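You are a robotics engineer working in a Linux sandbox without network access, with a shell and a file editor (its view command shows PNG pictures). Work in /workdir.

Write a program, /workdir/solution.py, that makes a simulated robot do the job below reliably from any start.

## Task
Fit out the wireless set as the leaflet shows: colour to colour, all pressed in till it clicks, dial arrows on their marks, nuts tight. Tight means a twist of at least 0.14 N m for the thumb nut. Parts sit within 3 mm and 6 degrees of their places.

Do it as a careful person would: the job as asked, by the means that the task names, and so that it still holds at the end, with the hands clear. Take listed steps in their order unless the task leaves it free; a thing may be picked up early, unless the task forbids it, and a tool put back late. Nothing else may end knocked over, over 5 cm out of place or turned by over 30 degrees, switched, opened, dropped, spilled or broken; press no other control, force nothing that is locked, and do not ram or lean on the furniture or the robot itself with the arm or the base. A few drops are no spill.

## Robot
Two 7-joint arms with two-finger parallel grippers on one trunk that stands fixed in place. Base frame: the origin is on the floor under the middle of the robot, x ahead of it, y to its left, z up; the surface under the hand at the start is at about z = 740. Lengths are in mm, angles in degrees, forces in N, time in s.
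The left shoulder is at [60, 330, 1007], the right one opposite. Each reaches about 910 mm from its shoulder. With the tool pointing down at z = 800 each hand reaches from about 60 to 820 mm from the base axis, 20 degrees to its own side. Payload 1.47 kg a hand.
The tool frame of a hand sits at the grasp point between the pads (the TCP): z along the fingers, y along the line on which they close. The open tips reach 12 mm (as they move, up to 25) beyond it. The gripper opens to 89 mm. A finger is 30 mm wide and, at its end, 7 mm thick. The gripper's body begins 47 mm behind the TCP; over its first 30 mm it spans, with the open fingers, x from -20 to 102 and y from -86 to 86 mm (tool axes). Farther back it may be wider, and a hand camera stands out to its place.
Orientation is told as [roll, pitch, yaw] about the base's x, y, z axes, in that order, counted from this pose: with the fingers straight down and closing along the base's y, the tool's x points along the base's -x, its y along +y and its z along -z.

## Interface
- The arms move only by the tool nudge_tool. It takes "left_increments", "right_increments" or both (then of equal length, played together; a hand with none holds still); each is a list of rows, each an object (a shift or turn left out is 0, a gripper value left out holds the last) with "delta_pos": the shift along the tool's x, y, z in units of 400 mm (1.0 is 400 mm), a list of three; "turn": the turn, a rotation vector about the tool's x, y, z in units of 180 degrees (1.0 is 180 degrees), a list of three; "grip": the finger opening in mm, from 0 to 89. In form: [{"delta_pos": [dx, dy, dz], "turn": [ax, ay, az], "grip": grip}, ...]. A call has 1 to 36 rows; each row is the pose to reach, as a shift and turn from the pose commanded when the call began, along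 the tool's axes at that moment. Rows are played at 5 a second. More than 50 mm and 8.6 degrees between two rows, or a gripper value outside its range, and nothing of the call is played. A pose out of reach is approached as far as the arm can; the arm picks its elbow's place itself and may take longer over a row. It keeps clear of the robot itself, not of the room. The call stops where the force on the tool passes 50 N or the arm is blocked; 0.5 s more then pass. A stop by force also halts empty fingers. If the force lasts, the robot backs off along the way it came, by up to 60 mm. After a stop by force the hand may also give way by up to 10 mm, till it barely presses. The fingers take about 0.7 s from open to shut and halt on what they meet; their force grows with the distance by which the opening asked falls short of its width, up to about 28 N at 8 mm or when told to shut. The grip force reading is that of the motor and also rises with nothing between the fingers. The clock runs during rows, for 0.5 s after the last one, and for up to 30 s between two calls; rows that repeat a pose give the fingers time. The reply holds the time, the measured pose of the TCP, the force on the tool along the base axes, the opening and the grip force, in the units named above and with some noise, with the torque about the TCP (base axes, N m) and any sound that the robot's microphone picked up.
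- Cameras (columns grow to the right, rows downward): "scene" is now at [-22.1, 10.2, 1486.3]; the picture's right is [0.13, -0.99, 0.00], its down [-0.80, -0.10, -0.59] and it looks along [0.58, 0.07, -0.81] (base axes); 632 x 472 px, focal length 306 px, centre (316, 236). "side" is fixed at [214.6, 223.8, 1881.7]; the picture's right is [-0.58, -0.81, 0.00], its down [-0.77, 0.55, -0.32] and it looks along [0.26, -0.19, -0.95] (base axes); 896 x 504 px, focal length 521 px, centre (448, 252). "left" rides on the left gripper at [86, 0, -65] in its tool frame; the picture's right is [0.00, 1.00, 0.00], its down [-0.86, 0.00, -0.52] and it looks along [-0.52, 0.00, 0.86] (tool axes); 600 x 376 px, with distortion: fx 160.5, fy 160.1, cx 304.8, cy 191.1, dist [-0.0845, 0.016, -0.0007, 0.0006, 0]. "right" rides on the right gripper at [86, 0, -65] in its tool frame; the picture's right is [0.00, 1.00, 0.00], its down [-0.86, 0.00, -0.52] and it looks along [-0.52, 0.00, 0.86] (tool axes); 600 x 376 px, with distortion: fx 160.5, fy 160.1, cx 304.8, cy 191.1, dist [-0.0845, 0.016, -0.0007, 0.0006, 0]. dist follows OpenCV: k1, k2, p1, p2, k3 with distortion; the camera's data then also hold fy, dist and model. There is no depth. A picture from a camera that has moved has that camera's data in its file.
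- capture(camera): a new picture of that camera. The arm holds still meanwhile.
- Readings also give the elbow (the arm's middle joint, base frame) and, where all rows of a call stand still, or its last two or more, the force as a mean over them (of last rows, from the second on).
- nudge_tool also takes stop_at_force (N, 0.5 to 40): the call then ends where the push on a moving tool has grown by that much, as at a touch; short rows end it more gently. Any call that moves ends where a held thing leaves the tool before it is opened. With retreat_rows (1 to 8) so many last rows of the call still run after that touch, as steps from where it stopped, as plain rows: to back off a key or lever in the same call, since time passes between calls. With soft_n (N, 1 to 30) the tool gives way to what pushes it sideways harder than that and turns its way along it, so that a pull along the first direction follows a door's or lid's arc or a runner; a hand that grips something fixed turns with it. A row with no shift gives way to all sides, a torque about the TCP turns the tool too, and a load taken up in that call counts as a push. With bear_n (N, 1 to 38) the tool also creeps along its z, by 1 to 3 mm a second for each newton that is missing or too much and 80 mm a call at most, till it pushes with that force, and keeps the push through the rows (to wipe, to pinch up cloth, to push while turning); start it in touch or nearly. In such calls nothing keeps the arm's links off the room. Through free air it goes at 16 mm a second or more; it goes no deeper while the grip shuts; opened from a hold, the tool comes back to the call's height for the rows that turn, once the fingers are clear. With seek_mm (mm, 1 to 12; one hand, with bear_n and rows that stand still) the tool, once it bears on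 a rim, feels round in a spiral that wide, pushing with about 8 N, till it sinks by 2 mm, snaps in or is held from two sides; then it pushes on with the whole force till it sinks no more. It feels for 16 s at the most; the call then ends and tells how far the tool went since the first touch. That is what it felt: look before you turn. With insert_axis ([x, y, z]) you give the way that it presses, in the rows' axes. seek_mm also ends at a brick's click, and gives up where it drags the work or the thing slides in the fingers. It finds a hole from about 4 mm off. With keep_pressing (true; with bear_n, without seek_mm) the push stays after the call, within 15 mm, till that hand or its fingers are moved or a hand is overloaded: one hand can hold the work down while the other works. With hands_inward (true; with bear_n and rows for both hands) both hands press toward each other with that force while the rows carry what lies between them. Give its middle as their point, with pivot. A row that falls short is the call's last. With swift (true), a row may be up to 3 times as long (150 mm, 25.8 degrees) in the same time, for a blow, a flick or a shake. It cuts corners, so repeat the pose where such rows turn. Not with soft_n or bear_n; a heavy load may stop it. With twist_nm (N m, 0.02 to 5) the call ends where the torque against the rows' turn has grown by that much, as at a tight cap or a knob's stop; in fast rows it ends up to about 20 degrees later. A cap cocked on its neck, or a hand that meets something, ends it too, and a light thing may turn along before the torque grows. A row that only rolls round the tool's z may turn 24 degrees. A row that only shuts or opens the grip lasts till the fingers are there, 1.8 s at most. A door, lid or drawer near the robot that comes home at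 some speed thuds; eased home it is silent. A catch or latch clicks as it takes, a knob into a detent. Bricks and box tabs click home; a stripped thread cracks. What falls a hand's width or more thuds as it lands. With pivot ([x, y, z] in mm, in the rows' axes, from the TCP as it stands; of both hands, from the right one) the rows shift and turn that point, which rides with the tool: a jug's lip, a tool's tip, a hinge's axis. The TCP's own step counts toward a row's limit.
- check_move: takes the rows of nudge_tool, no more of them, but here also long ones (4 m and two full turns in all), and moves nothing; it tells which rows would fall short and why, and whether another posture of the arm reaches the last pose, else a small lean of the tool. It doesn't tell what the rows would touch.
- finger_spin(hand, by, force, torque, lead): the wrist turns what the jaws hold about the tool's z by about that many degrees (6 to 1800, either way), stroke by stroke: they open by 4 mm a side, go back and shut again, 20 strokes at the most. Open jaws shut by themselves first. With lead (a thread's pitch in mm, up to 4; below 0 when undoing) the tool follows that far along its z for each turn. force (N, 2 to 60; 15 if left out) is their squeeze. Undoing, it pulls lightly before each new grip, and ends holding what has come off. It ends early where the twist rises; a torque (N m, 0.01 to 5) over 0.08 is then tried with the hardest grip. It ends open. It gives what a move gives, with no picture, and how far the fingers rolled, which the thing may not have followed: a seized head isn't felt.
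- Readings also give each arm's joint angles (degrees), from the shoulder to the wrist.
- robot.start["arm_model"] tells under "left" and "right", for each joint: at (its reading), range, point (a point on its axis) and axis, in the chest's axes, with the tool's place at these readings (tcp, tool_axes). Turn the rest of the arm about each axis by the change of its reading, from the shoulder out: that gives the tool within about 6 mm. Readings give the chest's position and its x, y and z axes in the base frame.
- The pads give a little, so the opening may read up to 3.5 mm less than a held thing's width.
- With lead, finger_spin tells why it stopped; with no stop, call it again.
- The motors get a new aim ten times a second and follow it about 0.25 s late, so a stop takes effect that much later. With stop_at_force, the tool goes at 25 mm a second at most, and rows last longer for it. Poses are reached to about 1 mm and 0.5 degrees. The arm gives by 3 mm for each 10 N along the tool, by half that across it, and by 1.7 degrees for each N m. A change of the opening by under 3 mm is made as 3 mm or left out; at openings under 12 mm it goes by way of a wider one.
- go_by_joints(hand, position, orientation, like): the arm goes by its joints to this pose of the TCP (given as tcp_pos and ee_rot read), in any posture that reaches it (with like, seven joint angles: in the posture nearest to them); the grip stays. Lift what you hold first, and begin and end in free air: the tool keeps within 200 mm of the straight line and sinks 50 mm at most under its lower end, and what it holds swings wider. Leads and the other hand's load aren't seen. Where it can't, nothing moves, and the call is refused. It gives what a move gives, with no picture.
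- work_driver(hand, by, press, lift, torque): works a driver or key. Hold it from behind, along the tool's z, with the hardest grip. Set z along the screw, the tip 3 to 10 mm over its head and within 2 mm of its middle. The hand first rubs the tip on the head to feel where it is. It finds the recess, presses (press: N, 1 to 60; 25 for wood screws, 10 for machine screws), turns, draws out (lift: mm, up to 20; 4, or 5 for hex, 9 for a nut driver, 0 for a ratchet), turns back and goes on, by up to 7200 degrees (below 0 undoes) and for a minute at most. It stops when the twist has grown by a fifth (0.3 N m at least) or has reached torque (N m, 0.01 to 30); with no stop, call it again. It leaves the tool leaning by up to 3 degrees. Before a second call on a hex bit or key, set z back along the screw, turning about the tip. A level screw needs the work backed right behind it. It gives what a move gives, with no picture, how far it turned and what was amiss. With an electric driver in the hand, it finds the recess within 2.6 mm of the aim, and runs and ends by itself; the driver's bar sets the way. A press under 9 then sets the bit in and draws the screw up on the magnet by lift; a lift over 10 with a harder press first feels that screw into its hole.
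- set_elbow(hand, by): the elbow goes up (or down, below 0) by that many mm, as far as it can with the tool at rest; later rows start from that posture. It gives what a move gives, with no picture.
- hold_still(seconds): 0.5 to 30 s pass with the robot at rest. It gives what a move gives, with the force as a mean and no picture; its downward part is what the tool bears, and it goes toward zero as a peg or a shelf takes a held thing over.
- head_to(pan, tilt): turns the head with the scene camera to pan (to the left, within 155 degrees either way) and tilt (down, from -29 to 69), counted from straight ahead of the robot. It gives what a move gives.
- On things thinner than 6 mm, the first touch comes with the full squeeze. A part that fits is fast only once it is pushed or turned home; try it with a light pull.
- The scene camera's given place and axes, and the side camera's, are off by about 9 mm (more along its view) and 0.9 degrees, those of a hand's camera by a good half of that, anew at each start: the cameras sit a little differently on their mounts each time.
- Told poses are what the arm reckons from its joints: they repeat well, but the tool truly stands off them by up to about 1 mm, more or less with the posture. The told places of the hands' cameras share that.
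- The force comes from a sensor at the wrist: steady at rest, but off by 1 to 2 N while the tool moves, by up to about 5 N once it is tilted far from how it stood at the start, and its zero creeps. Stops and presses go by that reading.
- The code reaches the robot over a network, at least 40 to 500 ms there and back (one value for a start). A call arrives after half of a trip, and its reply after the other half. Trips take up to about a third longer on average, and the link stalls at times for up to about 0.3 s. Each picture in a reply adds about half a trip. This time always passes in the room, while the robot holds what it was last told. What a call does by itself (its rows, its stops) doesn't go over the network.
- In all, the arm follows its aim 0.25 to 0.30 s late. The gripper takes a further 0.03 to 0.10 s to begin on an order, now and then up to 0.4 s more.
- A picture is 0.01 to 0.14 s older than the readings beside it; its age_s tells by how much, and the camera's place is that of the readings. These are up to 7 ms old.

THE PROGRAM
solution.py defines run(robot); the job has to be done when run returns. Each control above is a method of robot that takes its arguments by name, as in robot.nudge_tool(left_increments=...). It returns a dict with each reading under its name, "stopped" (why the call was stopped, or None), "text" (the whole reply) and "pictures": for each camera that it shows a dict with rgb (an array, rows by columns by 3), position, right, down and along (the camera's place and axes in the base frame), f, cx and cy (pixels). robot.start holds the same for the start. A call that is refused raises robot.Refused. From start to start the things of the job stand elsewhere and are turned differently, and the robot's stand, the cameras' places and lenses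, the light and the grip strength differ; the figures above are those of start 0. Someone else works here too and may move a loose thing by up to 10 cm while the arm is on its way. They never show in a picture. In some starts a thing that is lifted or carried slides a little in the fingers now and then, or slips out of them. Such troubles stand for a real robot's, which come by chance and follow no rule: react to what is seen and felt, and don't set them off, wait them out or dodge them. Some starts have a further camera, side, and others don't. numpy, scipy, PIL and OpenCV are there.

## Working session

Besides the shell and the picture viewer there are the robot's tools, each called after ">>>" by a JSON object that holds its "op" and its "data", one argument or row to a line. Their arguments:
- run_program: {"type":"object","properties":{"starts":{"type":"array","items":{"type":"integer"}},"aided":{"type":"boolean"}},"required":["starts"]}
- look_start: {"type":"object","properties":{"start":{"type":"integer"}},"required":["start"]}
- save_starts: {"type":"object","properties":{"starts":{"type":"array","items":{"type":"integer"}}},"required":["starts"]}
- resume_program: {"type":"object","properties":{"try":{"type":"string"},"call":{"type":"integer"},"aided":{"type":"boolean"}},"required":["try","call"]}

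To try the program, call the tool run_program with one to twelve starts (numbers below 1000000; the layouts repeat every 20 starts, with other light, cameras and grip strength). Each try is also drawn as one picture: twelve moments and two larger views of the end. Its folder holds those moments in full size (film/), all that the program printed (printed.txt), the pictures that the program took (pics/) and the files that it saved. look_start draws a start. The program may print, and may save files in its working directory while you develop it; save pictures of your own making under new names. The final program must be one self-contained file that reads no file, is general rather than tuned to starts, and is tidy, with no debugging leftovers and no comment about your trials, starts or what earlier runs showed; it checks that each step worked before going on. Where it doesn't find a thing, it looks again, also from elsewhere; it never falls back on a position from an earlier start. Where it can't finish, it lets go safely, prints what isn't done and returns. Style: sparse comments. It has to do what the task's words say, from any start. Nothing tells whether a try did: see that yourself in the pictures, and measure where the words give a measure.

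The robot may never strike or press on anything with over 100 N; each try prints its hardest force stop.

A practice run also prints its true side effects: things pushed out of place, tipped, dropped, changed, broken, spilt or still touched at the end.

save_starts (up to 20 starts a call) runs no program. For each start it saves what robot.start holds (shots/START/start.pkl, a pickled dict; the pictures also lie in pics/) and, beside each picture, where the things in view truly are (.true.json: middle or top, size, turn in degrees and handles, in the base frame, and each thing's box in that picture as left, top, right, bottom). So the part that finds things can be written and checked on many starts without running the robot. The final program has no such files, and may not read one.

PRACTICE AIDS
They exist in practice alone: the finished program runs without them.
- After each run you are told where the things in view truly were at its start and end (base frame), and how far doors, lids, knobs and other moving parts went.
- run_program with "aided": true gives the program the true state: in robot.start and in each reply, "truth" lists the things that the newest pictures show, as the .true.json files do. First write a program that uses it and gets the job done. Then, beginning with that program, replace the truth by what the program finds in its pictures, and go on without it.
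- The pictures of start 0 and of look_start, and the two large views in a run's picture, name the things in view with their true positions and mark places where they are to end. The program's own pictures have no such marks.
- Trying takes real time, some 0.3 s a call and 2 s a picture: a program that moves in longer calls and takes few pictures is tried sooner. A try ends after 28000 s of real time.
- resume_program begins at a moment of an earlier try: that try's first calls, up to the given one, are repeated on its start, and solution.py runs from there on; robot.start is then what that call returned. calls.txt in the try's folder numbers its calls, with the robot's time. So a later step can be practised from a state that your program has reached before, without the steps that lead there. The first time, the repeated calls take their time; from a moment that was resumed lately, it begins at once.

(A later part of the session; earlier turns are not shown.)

```bash
cd /workdir; cat src/n_job.py; cat dev/wrap.py dev/trace.py
```

```text
# ---------------------------------------------------------------- handling

SLIDES = [(0, 0, 0), (4, 0, 0), (-4, 0, 0), (0, 4, 0), (0, -4, 0), (0, 0, 12), (0, 0, -12)]


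def widest(tool, width, world, most=20):
    """The opening, up to so much over this width, that leaves the most room on both sides of each finger."""
    openings = np.minimum(width + np.arange(4, most + 1, 1.0), 89)
    fingers = np.array([finger_spheres(opening) for opening in openings])
    tops = world.frames[:, 2, 3] + dot(np.abs(world.frames[:, 2, :3]), world.halves)
    gaps = clearance(tool, fingers, world[tops > carry(tool, fingers[0, :8, :3])[:, 2].min()])
    return openings[np.minimum(gaps, (openings - width) / 2).argmax()]


def way_out(arm, tool, width, world, length=45.0):
    """The freest straight way out of this pose for the fingers, as a shift."""
    angles = np.arange(-90, 91, 10)
    ways = spin(Y, angles) @ -Z @ tool[:3, :3].T
    frames = shifted(tool, ways[:, None] * (length * np.linspace(0.15, 1, 9) ** 2)[:, None])
    gaps = np.minimum(clearance(frames, finger_spheres(width), world), clearance(frames, BODY, world))
    merit = np.minimum(gaps, 4).min(axis=1) + np.minimum(gaps, 20).mean(axis=1) / 5 + ways[:, 2] - np.abs(angles) / 150
    return length * ways[np.argmax(merit - np.minimum(arm.reach(frames[:, -1], Solids())[0], 50) / 10)]


def fit_hold(arm, views):
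    """The held part's pose as the views show it, its match, and the match of the pose in which it is taken to be."""
    kind, cover = arm.load.kind, gripper_solids(arm.width).grown(0.5).moved(arm.tool)
    starts = arm.tool @ np.array([twist([x, 0, z, 0, tilt, 0]) for x, z, tilt in SLIDES]) @ arm.hold
    frames = np.r_[refine(kind.shape, starts[:1], views, (2, 1.5, 1), cover, stiff(0.4, 0.5)),
                   refine(kind.shape, starts, views, (4, 3, 2, 1.5, 1), cover, stiff((2, 0.5, 2), (0.5, 4, 0.5), arm.tool[:3, :3]))]
    scores = match(kind, frames, views, cover)
    return frames[scores.argmax()], scores.max(), scores[0]


class Handler(Lookout):
    """Picks parts up, passes them from hand to hand and lays them down."""

    def near_hand(self, arm, part):
        """What the fingers have to keep clear of, the part aside."""
        other = self.other(arm)
        return self.planner.world(part).near(part.frame[:3, 3], 350) + (gripper_solids(other.width).moved(other.tool) if other.load else Solids())

    def close_on(self, part, grip, views=()):
        """Bring the open fingers about the part and shut them; the views are the other hand's, if that holds it."""
        arm, kind = grip.arm, part.kind
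        tool, world = part.frame @ grip.frame, self.near_hand(arm, part)
        opening = widest(tool, grip.width, world)
        away = way_out(arm, tool, opening, world + part.solids)
        self.go(arm, shifted(tool, away), tool)
        view, cover = arm.capture(), world.grown(-0.7).near(tool[:3, 3], 200)
        if view.shows(carry(part.frame, kind.shape.hull), cover).mean() > 0.4:
            frame = refine(kind.shape, part.frame[None], [view, *views], (3, 2, 1.5), cover, stiff(1.0, 1.0) if views else stiff((1.5, 1.5, 0.3), 0.5))
            if not views and part.troubles < 3 and match(kind, frame, [view], cover)[0] < 0.45 * min(part.score, kind.sure):
                raise Trouble(f"the {kind.name} has moved")
            shift = frame[0, :3, 3] - part.frame[:3, 3]
            tool = shifted(tool, shift * min(1, 3 / np.linalg.norm(shift + 1e-6)))
        arm.move(shifted(tool, away), shifted(tool, away / 2), grip=opening, step=12)
        arm.nudge(tool, stop_at_force=7, step=4)
        blocked = np.linalg.norm(arm.tool[:3, 3] - tool[:3, 3]) > 3
        if not blocked:
            arm.grip(0)
        if blocked or not -4.5 < arm.width - grip.width < 3:
            arm.grip(opening)
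            arm.move(shifted(tool, away))
            part.missed += [] if views else [tool]
            raise Trouble(f"the {kind.name} was not caught")
        arm.load, arm.hold, arm.grasp = part, inverse(grip.frame), grip

    def check_load(self, arm):
        if arm.load and (arm.width < arm.grasp.width - 7 or "left the tool" in (arm.stopped or "")):
            part, arm.load = arm.load, None
            if not self.other(arm).load:
                part.frame, part.fell_at = None, part.frame[:3, 3]
            raise Trouble(f"the {part.kind.name} slipped out")

    def pick_up(self, part, grip):
        arm = grip.arm
        self.use(arm)
        self.close_on(part, grip)
        part.missed = []
        start = arm.aim
        arm.move(shifted(start, 12 * Z), step=4)
        arm.move(shifted(start, 55 * Z), step=20)
        self.check_load(arm)

    def study_hold(self, arm, helped=False):
        """Check how the part sits in the fingers, in doubt with the other hand's camera; gives the views and the case's frame in them."""
        self.check_load(arm)
        part, views, sure = arm.load, [arm.capture()], arm.load.kind.sure
        over_case = CASE.moved(self.room.case).distance(part.frame[:3, 3]) < 100
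        case = self.follow_case(views)[0] if over_case else self.room.case
        frame, best, kept = fit_hold(arm, views)
        moved = np.abs(untwist(inverse(part.frame) @ frame))
        if helped or best < 0.4 * sure or (best > 1.15 * kept and (moved[:3].max() > 2.2 or moved[3:].max() > 6)):
            side = part.frame[:3, 0] if part.kind.sort == "valve" else -arm.tool[:3, 0]
            more = self.look(part.frame[:3, 3], part.kind.size, 2, wanted=[side + 0.4 * Z], downs=(5, 25, 45), distances=(85, 120, 160))
            self.park(self.other(arm))
            views += [corrected(view, self.follow_case([view])[0], case) for view in more] if over_case else more
            frame, best, _ = fit_hold(arm, views)
            if more and best > 0.6 * sure:
                part.frame, arm.hold = frame, inverse(arm.tool) @ frame
        return views, case

    def let_go(self, arm):
        part, arm.load = arm.load, None
        world = self.near_hand(arm, part)
        opening = widest(arm.tool, arm.grasp.width, world, 14)
        arm.grip(opening)
        start, away = arm.tool, way_out(arm, arm.tool, opening, world + part.solids, 50)
        arm.nudge(shifted(arm.aim, away / 5), step=5)
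        arm.move(shifted(start, away))

    def hand_over(self, giver, grip):
        part, taker, world = giver.load, grip.arm, self.planner.world()
        middle = np.array([self.room.near + 130, np.clip(self.room.case[1, 3], 0, 60), 0])
        frames = pose(Rotation.random(1500, 0).as_matrix(), middle + self.planner.dice.uniform((-50, -60, 930), (50, 60, 1050), (1500, 3)))
        tools = [frames @ inverse(giver.hold), frames @ grip.frame]
        facing = sum(arm.side * tool[:, 1, 2] + np.maximum(tool[:, 2, 2], 0) for arm, tool in zip((giver, taker), tools))
        facing[np.minimum(*(clearance(tool, BODY, world + TRUNK) for tool in tools)) < 45] = np.inf
        best = np.argsort(facing)[:250]
        first, second = (arm.reach(tool[best], world, arm.q, cling=0.5)[0] for arm, tool in zip((giver, taker), tools))
        cost = first + second + frames[best, 2, 3] / 100 + facing[best]
        if np.isinf(cost.min()):
            raise Trouble("the hands can't meet")
        self.go(giver, tools[0][best[cost.argmin()]])
        self.close_on(part, grip, self.study_hold(giver)[0][:1])
        self.let_go(giver)
        self.check_load(taker)
        self.park(giver)

    def over(self, arms, tools, width, height, world):
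        """Bring one of the arms to so high above the handiest of these tool poses; gives the arm and that pose's index."""
        path = shifted(tools[:, None], np.outer(np.linspace(0, height, 4), Z))
        gaps = np.minimum(clearance(path, finger_spheres(width), world), clearance(path, BODY, world) / 2).min(axis=1)
        risk = np.where(gaps > -1, np.maximum(5 - gaps, 0) ** 2 / 3 + (angle_between(tools[:, :3, 2], -Z) / 60) ** 2, np.inf)
        costs = risk + [sum(arm.reach(path[:, k], world, arm.q)[0] for k in (0, -1)) / 2 for arm in arms]
        for flat in np.argsort(costs, axis=None)[:min(4, np.isfinite(costs).sum())]:
            arm, pick = arms[flat // len(tools)], flat % len(tools)
            self.check_load(arm)
            with suppress(Trouble):
                self.use(arm)
                self.go(arm, path[pick, -1], tools[pick])
                return arm, pick
        raise Trouble("there is no room for the hand")

    def hover(self, arm, targets, height):
        """Carry the part to so high above the handiest of these poses; gives that pose."""
        tools = targets @ inverse(arm.hold)
        pick = self.over([arm], tools, arm.width + 4, height + 15, self.planner.world())[1]
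        arm.move(shifted(tools[pick], height * Z))
        return targets[pick]

    def lay_down(self, arm, targets):
        part, target = arm.load, self.hover(arm, targets, 18)
        self.study_hold(arm)
        tool = target @ inverse(arm.hold)
        arm.move(shifted(tool, 18 * Z))
        arm.nudge(shifted(tool, 6 * Z), stop_at_force=4, step=4)
        if not arm.stopped:
            arm.nudge(shifted(tool, -6 * Z), stop_at_force=3, step=1.2)
        self.check_load(arm)
        self.let_go(arm)
        part.frame = target

    def recover(self):
        """Put down whatever is held, and look for whatever fell."""
        for arm in self.arms:
            with suppress(Trouble):
                self.check_load(arm)
            if arm.load and self.other(arm).load:
                self.let_go(arm)
            for count in (2, 8):
                with suppress(Trouble):
                    if arm.load:
                        part, world = arm.load, self.planner.world()
                        self.lay_down(arm, np.concatenate([rest @ part.kind.grasps.copies for tilt in part.kind.rests if tilt != 46
                                                           for rest in self.planner.resting_places(part, tilt, part.frame[:3, 3], world, count)]))
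            with suppress(Trouble):
                self.check_load(arm)
            if arm.load:
                for _ in range(3):
                    arm.nudge(shifted(arm.aim, -100 * Z), stop_at_force=4, step=4)
                    if arm.stopped:
                        break
                self.let_go(arm)
        for part in self.parts:
            if part.fell_at is not None:
                place, part.fell_at = part.fell_at, None
                self.seek_near(part, place)


# ---------------------------------------------------------------- the job

class Fitter(Handler):
    """Brings the parts into their seats and makes them fast."""

    def insert(self, arm, seat, target):
        """Feel the held part into its seat and push; gives whether it clicked."""
        part, kind, clicks = arm.load, seat.kind, arm.clicks
        target = self.hover(arm, target[None] if kind.keyed else target @ kind.grasps.copies, seat.entry + 12)
        for trial, turn in enumerate((0, 0, 9, -9) if kind.sort == "valve" else (0, 0, 0)):
            if not turn:
                views, case = self.study_hold(arm, trial > 0)
                if kind.keyed:
                    frame, plainness = best_spin(kind, part.frame, views, self.cover(part), 25)
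                    arm.hold = inverse(arm.tool) @ frame if plainness > 0.35 else arm.hold
            home = case @ inverse(self.room.case) @ target @ pose(spin(Z, turn))
            tool = home @ inverse(arm.hold)
            arm.move(shifted(tool, (seat.entry + 12) * Z), shifted(tool, (seat.entry + 3) * Z), step=6)
            arm.bear(seat.force, 3 + min(trial, 2))
            self.check_load(arm)
            off = part.frame[:3, 3] - home[:3, 3]
            if arm.clicks > clicks or (-6 < off[2] < seat.snug and np.linalg.norm(off[:2]) < 6):
                return arm.clicks > clicks
            arm.move(shifted(arm.tool, (seat.entry + 12 - off[2]) * Z), step=6)
        raise Trouble(f"the {kind.name} did not go in")

    def stand_over(self, place, width, part):
        """Bring the handier hand, pointing down at this opening, above the place; gives the arm and its pose with the tips there."""
        tools = pose(spin(Z, np.arange(0, 360, 15)) @ TOOL_DOWN, place + tip_reach(width) * Z)
        arm, pick = self.over(self.arms, tools, width, 50, self.planner.ground(part) + self.room.walls())
        arm.move(arm.aim, shifted(tools[pick], 30 * Z), grip=width, step=5)
        return arm, tools[pick]

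    def press_home(self, part):
        """Press on the part's top with shut fingers; gives whether it clicked."""
        top = carry(part.frame, part.kind.shape.hull)[:, 2].max()
        arm, tool = self.stand_over(np.r_[part.frame[:2, 3], top], 0, part)
        clicks = arm.clicks
        arm.move(shifted(tool, 6 * Z))
        arm.nudge(shifted(tool, -42 * Z), stop_at_force=40, step=1.35)
        arm.move(shifted(tool, 40 * Z))
        return arm.clicks > clicks

    def tighten(self, part):
        """Spin the nut down its stud; gives whether it came tight."""
        arm, tool = self.stand_over(part.frame[:3, 3] - 3 * Z, 32, part)
        arm.nudge(tool, stop_at_force=8, step=5)
        for _ in range(4):
            arm.call("finger_spin", hand=arm.hand, by=1800, torque=0.2, lead=0.8)
            if arm.stopped:
                break
        tight, arm.aim = "torque" in (arm.stopped or ""), arm.tool
        arm.move(shifted(arm.aim, 45 * Z))
        return tight

    def height_in(self, part, seat):
        """How far close pictures show the part above its place in the seat; None if it is not in the seat."""
        kind, home = part.kind, self.room.case @ seat.frame
        if kind.round and abs(home[2, 2]) > 0.99:
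            home = home @ pose(spin(Z, angle_about(Z, home[:3, 0], part.frame[:3, 0])))
        views = self.look(home[:3, 3], kind.size, 2, without=[part], downs=(35, 52))
        views = [corrected(view, self.follow_case([view])[0], self.room.case) for view in views]
        cover = self.planner.ground(part).grown(-0.7).near(home[:3, 3], 200)
        frames = refine(kind.shape, shifted(home, np.outer(np.arange(0, seat.snug + 3, 2), Z)), views, (3, 2, 1.5), cover, stiff((0.5, 0.5, 2), 1.5))
        scores = match(kind, frames, views, cover)
        part.frame, part.score = frames[scores.argmax()], scores.max()
        off = part.frame[:3, 3] - home[:3, 3]
        return off[2] if part.score > 0.6 * kind.sure and np.linalg.norm(off[:2]) < 2.5 and off[2] < seat.snug + 3 else None

    def make_fast(self, part, seat):
        """Press or screw a part that stands in its seat home; gives whether it is home."""
        for tries in range(3):
            height = self.height_in(part, seat)
            if height is None or part.kind.name == "link":
                return height is not None and height < 3
            if part.kind.name == "nut":
                if self.tighten(part) and (self.height_in(part, seat) or 0) < 2.5:
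                    return True
            elif tries < 2 and self.press_home(part):
                return True
        return False

    def set_arrow(self, part, seat):
        """Turn a seated dial till its arrow is on the mark; gives whether it is."""
        home = self.room.case @ seat.frame
        for tries in range(3):
            views = self.look(home[:3, 3], 25, 2, without=[part], downs=(52, 70))
            part.frame, plainness = best_spin(part.kind, home, views, self.cover(part))
            error = angle_about(Z, part.frame[:3, 0], home[:3, 0])
            if abs(error) < 2.5 + tries or tries == 2 or plainness < 0.3:
                return abs(error) < 5.5 and plainness >= 0.3
            arm, tool = self.stand_over(home[:3, 3] - 3 * Z, 46, part)
            arm.nudge(tool, stop_at_force=8, step=5)
            arm.grip(0)
            arm.nudge(arm.aim @ pose(spin(Z, -error)), twist_nm=0.6, step=2)
            arm.grip(46)
            arm.move(shifted(arm.tool, 45 * Z))

    def bring(self, part, move):
        arm, seat = move.grips[-1].arm, move.seat
        self.pick_up(part, move.grips[0])
        if len(move.grips) > 1:
            self.hand_over(move.grips[0].arm, move.grips[1])
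        if not seat:
            return self.lay_down(arm, move.target @ (part.kind.grasps.copies if abs(move.target[2, 2]) > 0.99 else pose()[None]))
        clicked = self.insert(arm, seat, move.target)
        part.seat = seat if clicked else None
        self.let_go(arm)
        if not (clicked or self.make_fast(part, seat)):
            raise Trouble(f"the {part.kind.name} is not fast")
        part.seat, part.frame = seat, self.room.case @ seat.frame

    def advance(self, part, seat):
        """One more move toward filling the seat."""
        move = self.planner.route(part, seat, self.inspect(part))
        for neighbour in self.planner.in_the_way(part) if move.cost > 14 else ():
            if np.isfinite(self.planner.put_aside(neighbour, part.frame[:3, 3]).cost):
                self.inspect(neighbour)
                part, move = neighbour, self.planner.put_aside(neighbour, part.frame[:3, 3])
                break
        if np.isinf(move.cost):
            raise Trouble(f"the {part.kind.name} can't be taken")
        self.bring(part, move)

    def fill(self, seat):
        """Fill the seat, trying again after each trouble."""
        for _ in range(10):
            part = next((part for part in self.parts if part.seat is seat), None) or self.locate(seat.kind)
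            if part is None:
                return
            try:
                if not part.seat:
                    self.advance(part, seat)
                if part.seat:
                    seat.done = part.kind.name != "dial" or self.set_arrow(part, seat)
                    return
            except Trouble:
                part.troubles += 1
                with suppress(Trouble):
                    self.recover()
                if part.troubles % 3 == 0 and self.sweeps < MOST_SWEEPS:
                    if part.frame is not None and not part.seat and part.score < part.kind.sure:
                        self.lose(part)
                    self.review()

    def fit_out(self, seats):
        self.survey()
        for seat in seats:
            self.fill(seat)
        for seat in seats:
            if not any(part.seat is seat for part in self.parts):
                self.fill(seat)
        for arm in self.arms:
            self.park(arm)


def run(robot):
    seats = leaflet()
    try:
        Fitter(robot).fit_out(seats)
    except Trouble as trouble:
        print("Gave up:", trouble)
    for seat in seats:
        if not seat.done:
            print("Not done:", seat.kind.name)


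# ================================================================ DEV WRAPPER
import os, pickle, time, traceback, functools
np.set_printoptions(precision=1, suppress=True, linewidth=200)
LOG = open('log.txt', 'w'); EVENTS = []; DEPTH = [0]; STATE = {'n': 0, 't': 0, 'truth': [], 'job': None}
def log(*a): print(' ' * DEPTH[0] + ' '.join(map(str, a)), file=LOG, flush=True)
def claim(n=40):
    for k in range(n):
        try: os.close(os.open(f'/tmp/claim_{k}', os.O_CREAT | os.O_EXCL)); return k
        except FileExistsError: pass
    return 0
class Proxy:
    def __init__(s, r): s.r = r; s.start = r.start; s.Refused = r.Refused
    def __getattr__(s, name):
        def f(**kw):
            t = time.time(); STATE['n'] += 1
            if STATE['t'] > 4000: raise RuntimeError('too long')
            try: r = getattr(s.r, name)(**kw)
            except s.r.Refused as e:
                log('REFUSED', name, str(e)[:90], *([np.round(kw['like']), 'from', np.round(STATE['q' + kw['hand']])] if 'like' in kw else [])); raise
            if r.get('truth'): STATE['truth'] = r['truth']
            if name == 'capture': return r
            STATE['t'] = r['time']; STATE.update({'q' + h: r[h + '_joint angles'] for h in HANDS})
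            if 'like' in kw and np.abs(np.subtract(kw['like'], STATE['q' + kw['hand']])).max() > 8: log('STRAYED', np.round(kw['like']), np.round(STATE['q' + kw['hand']]))
            h = kw.get('hand') or ('left' if 'left_increments' in kw else 'right')
            extra = [l[:110] for l in r['text'].split('\n') if l and not l.startswith(('left_', 'right_', 'time', 'chest', 'head pan', 'stopped', 'truth')) and 'joints allow' not in l and 'camera moved' not in l]
            opts = {k: v for k, v in kw.items() if k in ('stop_at_force', 'bear_n', 'seek_mm', 'twist_nm', 'by')}
            log(f"#{STATE['n']} {name[:5]} {h[0]} t={r['time']:.0f}", np.array(r[h + '_tcp_pos']), np.round(r[h + '_ee_rot']), 'F', np.array(r[h + '_contact_force']), 'g', r[h + '_grip_width'],
                opts or '', (r['stopped'] or '').replace('stopped in row','row').replace('; the commanded pose is now the measured one','').replace(' hand)',')')[:70], extra or '', '%.0fs' % (time.time() - t))
            return r
        return f
def fr(f):
    if f is None: return 'None'
    return f"{f[:3, 3]} z{(f[:3, 2] * 100).round().astype(int)} x{np.degrees(np.arctan2(f[1, 0], f[0, 0])):.0f}"
def truth_of(part):
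    if part.frame is None: return ''
    c = [t for t in STATE['truth'] if 'centre' in t and part.kind.name in t['name']]
    if not c: return ''
    t = min(c, key=lambda t: np.linalg.norm(t['centre'] - part.frame[:3, 3]))
    return f"| T-off {np.array(t['centre']) - part.frame[:3, 3]} " + ' '.join(f'{k}={t[k]}' for k in t if k in ('turn', 'tilt', 'turn_deg', 'tilt_deg', 'yaw'))
def brief(x):
    if isinstance(x, Part): return f'<{x.kind.name} {fr(x.frame)} s={x.score:.2f} {truth_of(x)}>'
    if isinstance(x, Arm): return x.hand + (' ' + brief(x.load) if x.load else '')
    if isinstance(x, Seat): return f'seat {x.kind.name}'
    if isinstance(x, Grip): return f'grip {x.arm.hand} w{x.width:.0f} {fr(x.frame)}'
    if isinstance(x, Move): return f'move {x.cost:.1f} {[brief(g) for g in x.grips]} -> {fr(x.target)} {"SEAT" if x.seat else "REST"}'
    if isinstance(x, View): return f'v{x.n}'
    if isinstance(x, Kind): return x.name
    if isinstance(x, np.ndarray): return fr(x) if x.shape == (4, 4) else str(x) if x.size < 5 else f'arr{x.shape}'
    if isinstance(x, (list, tuple)): return '[' + ' '.join(map(brief, x[:5])) + ']'
    if isinstance(x, float): return f'{x:.2f}'
    if isinstance(x, Solids): return ''
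    return str(x)[:60]
def plain(x):
    if isinstance(x, Part): return ('part', x.kind.name, x.frame, x.score, x.seat is not None)
    if isinstance(x, Arm): return ('arm', x.hand, x.tool, x.width, x.hold, plain(x.load), x.q)
    if isinstance(x, View): return ('view', x.n)
    if isinstance(x, Seat): return ('seat', x.kind.name, x.frame)
    if isinstance(x, Kind): return ('kind', x.name)
    if isinstance(x, Grip): return ('grip', x.arm.hand, x.frame, x.width)
    if isinstance(x, Move): return ('move', x.cost, plain(x.grips), x.target, x.seat is not None)
    if isinstance(x, (list, tuple)): return [plain(y) for y in x]
    if isinstance(x, Solids): return None
    return x
def dump():
    j = STATE['job']
    if j and j.room:
        r = j.room; sol = lambda s: (s.frames, s.halves, s.rounded)
        pickle.dump(dict(events=EVENTS, views=VIEWS, cams={a.hand: (a.camera.mount, a.camera.steel) for a in j.arms},
                         room=dict(holders=sol(r.holders), case=r.case, trays=r.trays, extras=sol(r.extras), back=sol(r.back), near=r.near, far=r.far, left=r.left, right=r.right),
                         start={k: v for k, v in j.arms[0].robot.start.items() if k != 'pictures'}), open('events.pkl', 'wb'))
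def traced(owner, name, after=True):
    f = getattr(owner, name) if owner else globals()[name]
    @functools.wraps(f)
    def g(*a, **k):
        args = a[1:] if owner else a
        if owner in (Fitter, Lookout, Handler): STATE['job'] = a[0]
        before = [brief(x) for x in args]; log('>', name, *before); DEPTH[0] += 1; c = time.process_time()
        ev = dict(name=name, n0=STATE['n'], args=plain(args), parts=plain(STATE['job'].parts) if STATE['job'] else None); EVENTS.append(ev)
        try:
            r = f(*a, **k)
        except Trouble as e:
            DEPTH[0] -= 1; log('!', name, 'TROUBLE', e); ev.update(n1=STATE['n'], trouble=str(e)); dump(); raise
        DEPTH[0] -= 1; ev.update(n1=STATE['n'], after=plain(args), result=plain(r), truth=STATE['truth'])
        if after: log('<', name, '' if r is None else brief(r), *[brief(x) for x, b in zip(args, before) if brief(x) != b], 'cpu %.1f' % (time.process_time() - c))
        if name in ('advance', 'survey'): dump()
        return r
    setattr(owner, name, g) if owner else globals().__setitem__(name, g)
VIEWS = {}
_capture = Arm.capture
def capture(self):
    v = _capture(self); v.n = STATE['n']; VIEWS[v.n] = (self.hand, v.tool, self.width)
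    off = np.linalg.norm(v.told[:3, 3] - (v.tool @ CAMERA)[:3, 3])
    return v
Arm.capture = capture
_init = Trouble.__init__
def _trouble(self, *a): _init(self, *a); log('~', str(a[0])[:100]) if 'refused' not in a[0] else None
Trouble.__init__ = _trouble
for _n in TRACE_LOOK.split(): traced(Lookout, _n)
for _n in TRACE_FIT.split(): traced(Fitter, _n)
for _n in TRACE_HAND.split(): traced(Handler, _n)
traced(None, 'fit_hold')
for _n in ('route', 'put_aside', 'in_the_way'): traced(Planner, _n)
traced(None, 'best_spin')
_leaflet, _run = leaflet, run
def run(robot):
    k = claim(); log('BEGIN', k, time.strftime('%X'), os.getcwd())
    try:
        if SUBSETS:
            seats = leaflet(); seats = [seats[i] for i in SUBSETS[k % len(SUBSETS)]]
            Fitter(Proxy(robot)).fit_out(seats)
            print([(s.kind.name, s.done) for s in seats])
        else: _run(Proxy(robot))
    except Exception:
        log(traceback.format_exc()); print(traceback.format_exc()[-500:])
    dump()
    import resource
    log('END', time.strftime('%X'), 'cpu %.0f' % time.process_time(), 'rss', resource.getrusage(resource.RUSAGE_SELF).ru_maxrss // 1024, 't', STATE['t'])


TRACE_LOOK = 'survey sweep find inspect size_up seek_near find_key review'
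TRACE_HAND = 'close_on study_hold let_go hand_over lay_down recover'
TRACE_FIT = 'advance insert press_home tighten height_in set_arrow'
```

```bash
cd /workdir; cat dev/t57.py; cat dev/base.py; cat dev/ed.py; cat dev/fake.py; ls runs ds | head -80
```

```text
exec(open('/workdir/dev/base.py').read())
rng=np.random.default_rng(int(sys.argv[1])+10)
for d in sorted(glob.glob('/workdir/runs/010_*')+glob.glob('/workdir/runs/009_*'))[int(sys.argv[1])::2]:
    r=Run(d[-3:]); e=r.named('sweep')[0]
    V=r.views(0,e['n0']); cams=[r.cams[h] for h in HANDS]
    for c in cams: c.mount=pose()
    over,close=V[:4],V[4:]
    c2,l2=spot_case(close)
    F=tune(close,[c2],cams); true=[c.mount for c in cams]
    out=[d[-3:],[int(calibrate([v], F, (), (2,))[1].sum()) for v in close]]
    told=[v.told for v in close]
    for k in range(4):
        errs=[twist(rng.normal(size=6)*(9,9,13,.9,.9,.9)) for c in cams]
        for v,tt in zip(close,told): i=cams.index(v.camera); v.told=tt@true[i]@inverse(errs[i])
        for c in cams: c.mount=pose()
        t=time.time()
        try:
            F3=tune(close,[shifted(F,rng.normal(size=3)*(8,8,0)) for _ in range(2)],cams)
            out.append(f"{np.linalg.norm((F3-F)[:3,3]):.1f} cam {max(np.linalg.norm((c.mount-e)[:3,3]) for c,e in zip(cams,errs)):.1f} t{time.time()-t:.0f};")
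        except Trouble: out.append('FAIL '+str([np.linalg.norm(e[:3,3]).round() for e in errs]))
    print(*out,flush=True)
import pickle,glob,time,sys,json,os
for _f in sorted(glob.glob('/workdir/src/*.py')):
    exec(compile(open(_f).read(),_f,'exec'))
np.set_printoptions(precision=2,suppress=True,linewidth=170)
def new_mounts(): return {c:Camera() for c in ('left','right')}
def load(f,cams):
    p=pickle.load(open(f,'rb')); c=p['cam']; l=p['last']
    if c not in HANDS: return None
    v=View(cams[c],p,pose(from_angles(l[c+'_ee_rot']),l[c+'_tcp_pos']),l[c+'_grip_width']); v.file=f; v.raw=p; v.rgb=p['rgb']; v.hand=c; v.width=l[c+'_grip_width']
    return v
def ortho(v,F,x0,x1,y0,y1,z,s):
    xs,ys=np.meshgrid(np.arange(x0,x1,1/s),np.arange(y1,y0,-1/s))
    P=carry(F,np.stack([xs,ys,xs*0+z],-1).reshape(-1,3)).reshape(xs.shape+(3,))
    return v.sample(v.project(P))
def save(f,rgb): cv2.imwrite(f,np.clip(rgb,0,255).astype(np.uint8)[...,::-1])
def tile(ims,cols):
    H=max(i.shape[0] for i in ims); W=max(i.shape[1] for i in ims)
    ims=[cv2.copyMakeBorder(np.ascontiguousarray(i),0,H-i.shape[0],0,W-i.shape[1],cv2.BORDER_CONSTANT) for i in ims]
    while len(ims)%cols: ims.append(ims[0]*0)
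    return np.vstack([np.hstack(ims[r:r+cols]) for r in range(0,len(ims),cols)])

def dataset(n,kinds=('low',)):
    M,F=pickle.load(open(f'/workdir/ds/cal{n}.pkl','rb'))
    V=[load(f,M) for f in sorted(glob.glob(f'/workdir/ds/{n}/shot_*.pkl')) if any(k in f for k in kinds)]
    V=[v for v in V if v]
    T=pickle.load(open(f'/workdir/ds/truth{n}.pkl','rb'))
    return V,F,T

def draw(v,shape,frame,R=None,size=160,g=.7,label=''):
    c=frame[:3,3]; R=R or np.abs(shape.skin[:,:3]).max()*1.35+4; s=size/2/R
    d=unit(c-v.eye); r=unit(np.cross(d,Z)); u=np.cross(r,d)
    xs,ys=np.meshgrid((np.arange(size)-size/2)/s,(size/2-np.arange(size))/s)
    im=cv2.remap(v.rgb,v.project(c+xs[...,None]*r+ys[...,None]*u).astype(np.float32),None,cv2.INTER_CUBIC); im=(255*(im/255.)**g).astype(np.uint8)
    P=sightlines(shape,frame[None],v,Solids())[1]-v.eye; P=P/(P@d)[:,None]*np.linalg.norm(c-v.eye)
    for x,y in zip(P@r,P@u): cv2.circle(im,(int((size/2+x*s)*16),int((size/2-y*s)*16)),10,(0,255,0),-1,cv2.LINE_AA,4)
    if label: cv2.putText(im,label,(2,11),0,.38,(255,0,255),1)
    return im
def kind_of(name):
    for k in SHAPES:
        if k in name: return k
def nearest_views(V,c,cover,n=6):
    W=[v for v in V if v.shows(c[None]+8*Z,cover)[0]]
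    return sorted(W,key=lambda v:np.linalg.norm(v.eye-c))[:n]

class Run:
    def __init__(s,name):
        s.dir=sorted(glob.glob(f'/workdir/runs/*{name}'))[-1]; d=s.d=pickle.load(open(s.dir+'/events.pkl','rb')); s.events=d['events']
        s.cams={h:Camera(*d['cams'][h]) for h in HANDS}; r=d['room']; s.room=Room(r['case'],r['trays']); s.start=d['start']
        s.room.__dict__.update({k:(Solids(*v) if k in('extras','back','holders') else v) for k,v in r.items()})
        s.ids=sorted(d['views']); s.files=sorted((f[:-4] for f in glob.glob(s.dir+'/pics/*.png') if '/000_' not in f),key=lambda f:int(f.split('/')[-1].split('_')[0]))
    def view(s,n):
        h,tool,w=s.d['views'][n]; f=s.files[s.ids.index(n)]; assert f.endswith(h); p=json.load(open(f+'.json')); p['rgb']=cv2.imread(f+'.png')[...,::-1].copy()
        v=View(s.cams[h],p,tool,w); v.n=n; v.rgb=v.image; v.hand=h; v.width=w; return v
    def views(s,a,b): return [s.view(n) for n in s.ids if a<n<=b]
    def named(s,name): return [e for e in s.events if e['name']==name]
    def parts(s,e): return [Part(KINDS[k],f,sc,True if st else None) for _,k,f,sc,st in e['parts']]
def zoom(v,c,R,size=330,g=.7,label=''):
    s=size/2/R; d=unit(c-v.eye); r=unit(np.cross(d,Z)); u=np.cross(r,d)
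    xs,ys=np.meshgrid((np.arange(size)-size/2)/s,(size/2-np.arange(size))/s)
    im=cv2.remap(v.rgb,v.project(c+xs[...,None]*r+ys[...,None]*u).astype(np.float32),None,cv2.INTER_CUBIC); im=(255*(im/255.)**g).astype(np.uint8)
    if label: cv2.putText(im,label,(2,11),0,.38,(255,0,255),1)
    return im
def arms_of(r):
    class R: start=r.start
    st=dict(r.start,clicks=0); return [Arm(R,h,st) for h in HANDS]
def put(arm,q,w):
    st=arm.state; t=arm.kin.forward(np.array(q,float))[0]; st[arm.hand+'_joint angles']=q; st[arm.hand+'_ee_rot']=to_angles(t[:3,:3]); st[arm.hand+'_tcp_pos']=t[:3,3]; st[arm.hand+'_grip_width']=w
def wire(v,solids,im=None,col=(0,255,0)):
    im=v.image.copy() if im is None else im
    for f,h,rd in zip(solids.frames,solids.halves,solids.rounded):
        if rd: L=[np.c_[circle(40)[:,:2]*h[0],np.full(40,s*h[2])] for s in (-1,1)]
        else:
            c=np.array(list(itertools.product((-1,1),repeat=3)))*h; L=[np.linspace(c[i],c[j],150) for i in range(8) for j in range(i) if bin(i^j).count('1')==1]
        P=carry(f,np.concatenate(L)); P=P[unit(P-v.eye)@v.frame[:3,2]>.3]
        for x,y in v.project(P):
            if 0<=x<600 and 0<=y<376: im[int(y),int(x)]=col
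    return im
def sub(f,a,b):
    f='/workdir/'+(f if '/' in f else __import__('glob').glob(f'/workdir/src/{f}_*.py')[0][9:])
    s=open(f).read(); assert s.count(a)==1,(f,a,s.count(a)); open(f,'w').write(s.replace(a,b))
def cut(f,a,b,new):
    f='/workdir/'+(f if '/' in f else __import__('glob').glob(f'/workdir/src/{f}_*.py')[0][9:])
    s=open(f).read(); assert s.count(a)==1,(f,a,s.count(a)); i=s.index(a); j=s.index(b,i+1) if b else len(s); open(f,'w').write(s[:i]+new+s[j:])
# kinematic dry run with perception stubbed: python dev/fake.py N
exec(open('/workdir/dev/base.py').read())
n=int(sys.argv[1]); os.makedirs(f'/tmp/fake{n}',exist_ok=True); os.chdir(f'/tmp/fake{n}')
exec(open('/workdir/dev/trace.py').read()); SUBSETS=None; exec(compile(open('/workdir/dev/wrap.py').read(),'/workdir/dev/wrap.py','exec'))
ROOM,FOUND=pickle.load(open(f'/workdir/ds/found{n}.pkl','rb'))
class Fake:
    class Refused(Exception): pass
    def __init__(s):
        s.start=pickle.load(open(f'/workdir/shots/{n}/start.pkl','rb')); s.st={k:v for k,v in s.start.items() if k.startswith(HANDS)}; s.t=0
        s.K={h:Kinematics(s.start['arm_model'][h],pose(np.array(s.start['chest axes']).T,s.start['chest position'])) for h in HANDS}
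        s.T={h:pose(from_angles(s.st[h+'_ee_rot']),s.st[h+'_tcp_pos']) for h in HANDS}
    def put(s,h,T,q=None):
        q0=np.array(s.st[h+'_joint angles']) if q is None else np.array(q); _,Q,_=s.K[h].postures(T[None],.5)
        d=np.abs(Q-q0).max(1) if len(Q) else [999]
        if np.min(d)>30: log('FAKE UNREACHED',fr(T),np.min(d)); return False
        s.T[h]=T; s.st[h+'_joint angles']=Q[d.argmin()].tolist(); s.st[h+'_tcp_pos']=T[:3,3].tolist(); s.st[h+'_ee_rot']=to_angles(T[:3,:3]); return True
    def reply(s,text='',stopped=None): return dict(s.st,time=s.t,text=text,stopped=stopped)
    def nudge_tool(s,**kw):
        for h in HANDS:
            rows=kw.get(h+'_increments')
            if not rows: continue
            assert len(rows)<=36,len(rows); T0=s.T[h]; s.t+=len(rows)*.2+.5
            for r in rows:
                if not s.put(h,T0@twist(np.r_[np.array(r.get('delta_pos',[0,0,0]))*400,np.array(r.get('turn',[0,0,0]))*180])): break
                if 'grip' in r: s.st[h+'_grip_width']=r['grip'] if r['grip']>0 or len(rows)>1 else WANT[0]
            if 'bear_n' in kw:
                s.t+=14; s.put(h,shifted(s.T[h],-WANT[1]*Z)); return s.reply('heard: snap' if WANT[2] else '')
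        return s.reply()
    def go_by_joints(s,hand,position,orientation,like):
        s.t+=np.abs(np.array(like)-s.st[hand+'_joint angles']).max()/55+1.2; s.put(hand,pose(from_angles(orientation),position),like); return s.reply()
    def finger_spin(s,hand,**k): s.t+=140; s.put(hand,shifted(s.T[hand],-4*Z)); return s.reply('','torque')
    def capture(s,camera):
        C=s.T[camera]@CAMERA; return dict(pictures={camera:dict(s.start['pictures'][camera],position=C[:3,3],right=C[:3,0],down=C[:3,1],along=C[:3,2])})
WANT=[0,0,0]
_c=Handler.close_on
def close_on(self,part,grip,*a): WANT[0]=grip.width-1; return _c(self,part,grip,*a)
Handler.close_on=close_on
_i=Fitter.insert
def insert(self,arm,seat,target): WANT[1]=seat.entry+3; WANT[2]=seat.kind.name not in('link','nut','knob'); return _i(self,arm,seat,target)
Fitter.insert=insert
spot_case=lambda v:(ROOM.case,.4); find_tray=lambda v,c,e:ROOM.trays[(e+1)//2]; balance=lambda *a:None
calibrate=lambda v,c,*a:(c,np.ones(50,bool))
def measure(self,v): self.near,self.right,self.left,self.far,self.extras=ROOM.near,ROOM.right,ROOM.left,ROOM.far,ROOM.extras
def measure_back(self,v,c): self.back=union(leaning_wall(f[0,3]-h[0]+3,f[1,3]-h[1]+3,f[1,3]+h[1]-3) for f,h in zip(ROOM.back.frames,ROOM.back.halves))
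Room.measure,Room.measure_back=measure,measure_back
def find_parts(parts,*a):
    for p in parts:
        for i,(k,f,s) in enumerate(FOUND):
            if k==p.kind.name: p.frame,p.score=f,s; del FOUND[i]; break
_refine=refine
def refine(shape,frames,views,*a): _refine(shape,frames,views,*a); return frames
match=lambda k,f,*a:np.full(len(f),.6); polish=lambda k,f,*a:(f[0],.6); fit_at=lambda k,p,pl,*a:(pose(),0); best_spin=lambda k,f,*a:(f,.6)
run(Fake())
ds:
0
1
10
11
12
13
14
15
16
17
18
19
2
3
4
5
6
7
8
9
R0.pkl
R1.pkl
R10.pkl
R11.pkl
R12.pkl
R13.pkl
R14.pkl
R15.pkl
R16.pkl
R17.pkl
R18.pkl
R19.pkl
R2.pkl
R3.pkl
R4.pkl
R5.pkl
R6.pkl
R7.pkl
R8.pkl
R9.pkl
cal0.pkl
cal1.pkl
cal10.pkl
cal11.pkl
cal12.pkl
cal13.pkl
cal14.pkl
cal15.pkl
cal16.pkl
cal17.pkl
cal18.pkl
cal19.pkl
cal2.pkl
cal3.pkl
cal4.pkl
cal5.pkl
cal6.pkl
cal7.pkl
cal8.pkl
cal9.pkl
cand0.pkl
cand1.pkl
cand10.pkl
cand11.pkl
cand12.pkl
cand13.pkl
cand14.pkl
cand15.pkl
cand16.pkl
cand17.pkl
cand18.pkl
cand19.pkl
cand2.pkl
cand3.pkl
cand4.pkl
cand5.pkl
cand6.pkl
cand7.pkl
cand8.pkl
```

```bash
cd /workdir; (timeout 550 python dev/t57.py 0 > /tmp/t0.txt 2>&1 &); timeout 550 python dev/t57.py 1 > /tmp/t1.txt 2>&1; sleep 5; cat /tmp/t0.txt /tmp/t1.txt; df -h /workdir | tail -1; du -sh runs
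```

```text
201 [413, 430, 441, 431, 399, 244, 319, 415, 455, 306] 0.0 cam 0.0 t3; 0.0 cam 0.0 t2; 0.0 cam 0.0 t3; 0.0 cam 0.0 t7;
204 [409, 423, 456, 448, 386, 273, 319, 378, 469, 318] 0.0 cam 0.0 t1; 0.0 cam 0.0 t2; 0.0 cam 0.0 t2; 0.0 cam 0.0 t2;
208 [363, 391, 407, 427, 384, 239, 300, 387, 415, 300] 0.0 cam 0.0 t9; FAIL [np.float64(18.0), np.float64(40.0)] 0.0 cam 0.0 t2; 0.0 cam 0.0 t5;
211 [355, 393, 446, 416, 361, 339, 444, 287] 0.0 cam 0.0 t1; 0.0 cam 0.0 t12; 0.0 cam 0.0 t7; 0.0 cam 0.0 t2;
216 [382, 387, 418, 404, 388, 213, 236, 351, 409, 255] 0.1 cam 0.3 t9; 0.0 cam 0.0 t3; 0.0 cam 0.0 t5; 0.0 cam 0.0 t9;
303 [401, 424, 483, 433, 419, 202, 311, 364, 323] 0.0 cam 0.0 t7; 0.0 cam 0.0 t7; FAIL [np.float64(45.0), np.float64(24.0)] 0.0 cam 0.0 t8;
309 [403, 381, 453, 439, 380, 239, 271, 422, 377, 249] 0.0 cam 0.0 t2; 0.0 cam 0.0 t80; 0.0 cam 0.0 t19; 0.0 cam 0.0 t2;
313 [400, 415, 461, 435, 352, 277, 309, 453, 296] 0.0 cam 0.0 t3; 0.0 cam 0.0 t3; 0.0 cam 0.0 t3; 0.0 cam 0.0 t3;
203 [402, 395, 478, 428, 386, 269, 331, 479, 340] 0.0 cam 0.0 t2; 0.0 cam 0.0 t18; 0.0 cam 0.0 t2; 0.0 cam 0.0 t2;
205 [398, 427, 446, 440, 381, 267, 316, 432, 283] 0.0 cam 0.0 t2; 0.0 cam 0.0 t13; 0.0 cam 0.0 t1; 0.0 cam 0.0 t1;
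209 [373, 393, 471, 419, 376, 274, 332, 449, 464, 303] 0.0 cam 0.0 t3; 0.0 cam 0.0 t3; 0.0 cam 0.0 t7; 0.0 cam 0.0 t8;
215 [406, 425, 459, 421, 389, 272, 298, 455, 303] 0.0 cam 0.0 t10; 0.0 cam 0.0 t5; 0.0 cam 0.0 t2; 0.0 cam 0.0 t4;
301 [416, 423, 488, 447, 398, 244, 310, 404, 401, 293] 0.0 cam 0.0 t2; 0.0 cam 0.0 t6; 0.0 cam 0.5 t9; 0.0 cam 0.0 t1;
308 [359, 363, 433, 415, 349, 220, 281, 383, 362, 270] 0.0 cam 0.0 t3; 0.0 cam 0.0 t7; 0.0 cam 0.0 t6; 0.0 cam 0.0 t5;
311 [374, 365, 479, 425, 375, 306, 474, 345] 0.0 cam 0.0 t23; 0.0 cam 0.0 t5; 0.0 cam 0.0 t5; 0.0 cam 0.0 t3;
314 [400, 410, 408, 397, 380, 281, 388, 290] 0.0 cam 0.0 t6; 0.0 cam 0.0 t10; 0.0 cam 0.0 t6; 0.0 cam 0.0 t4;
/dev/vda        252G  4.8G   77G   6% /
3.3G	runs
```

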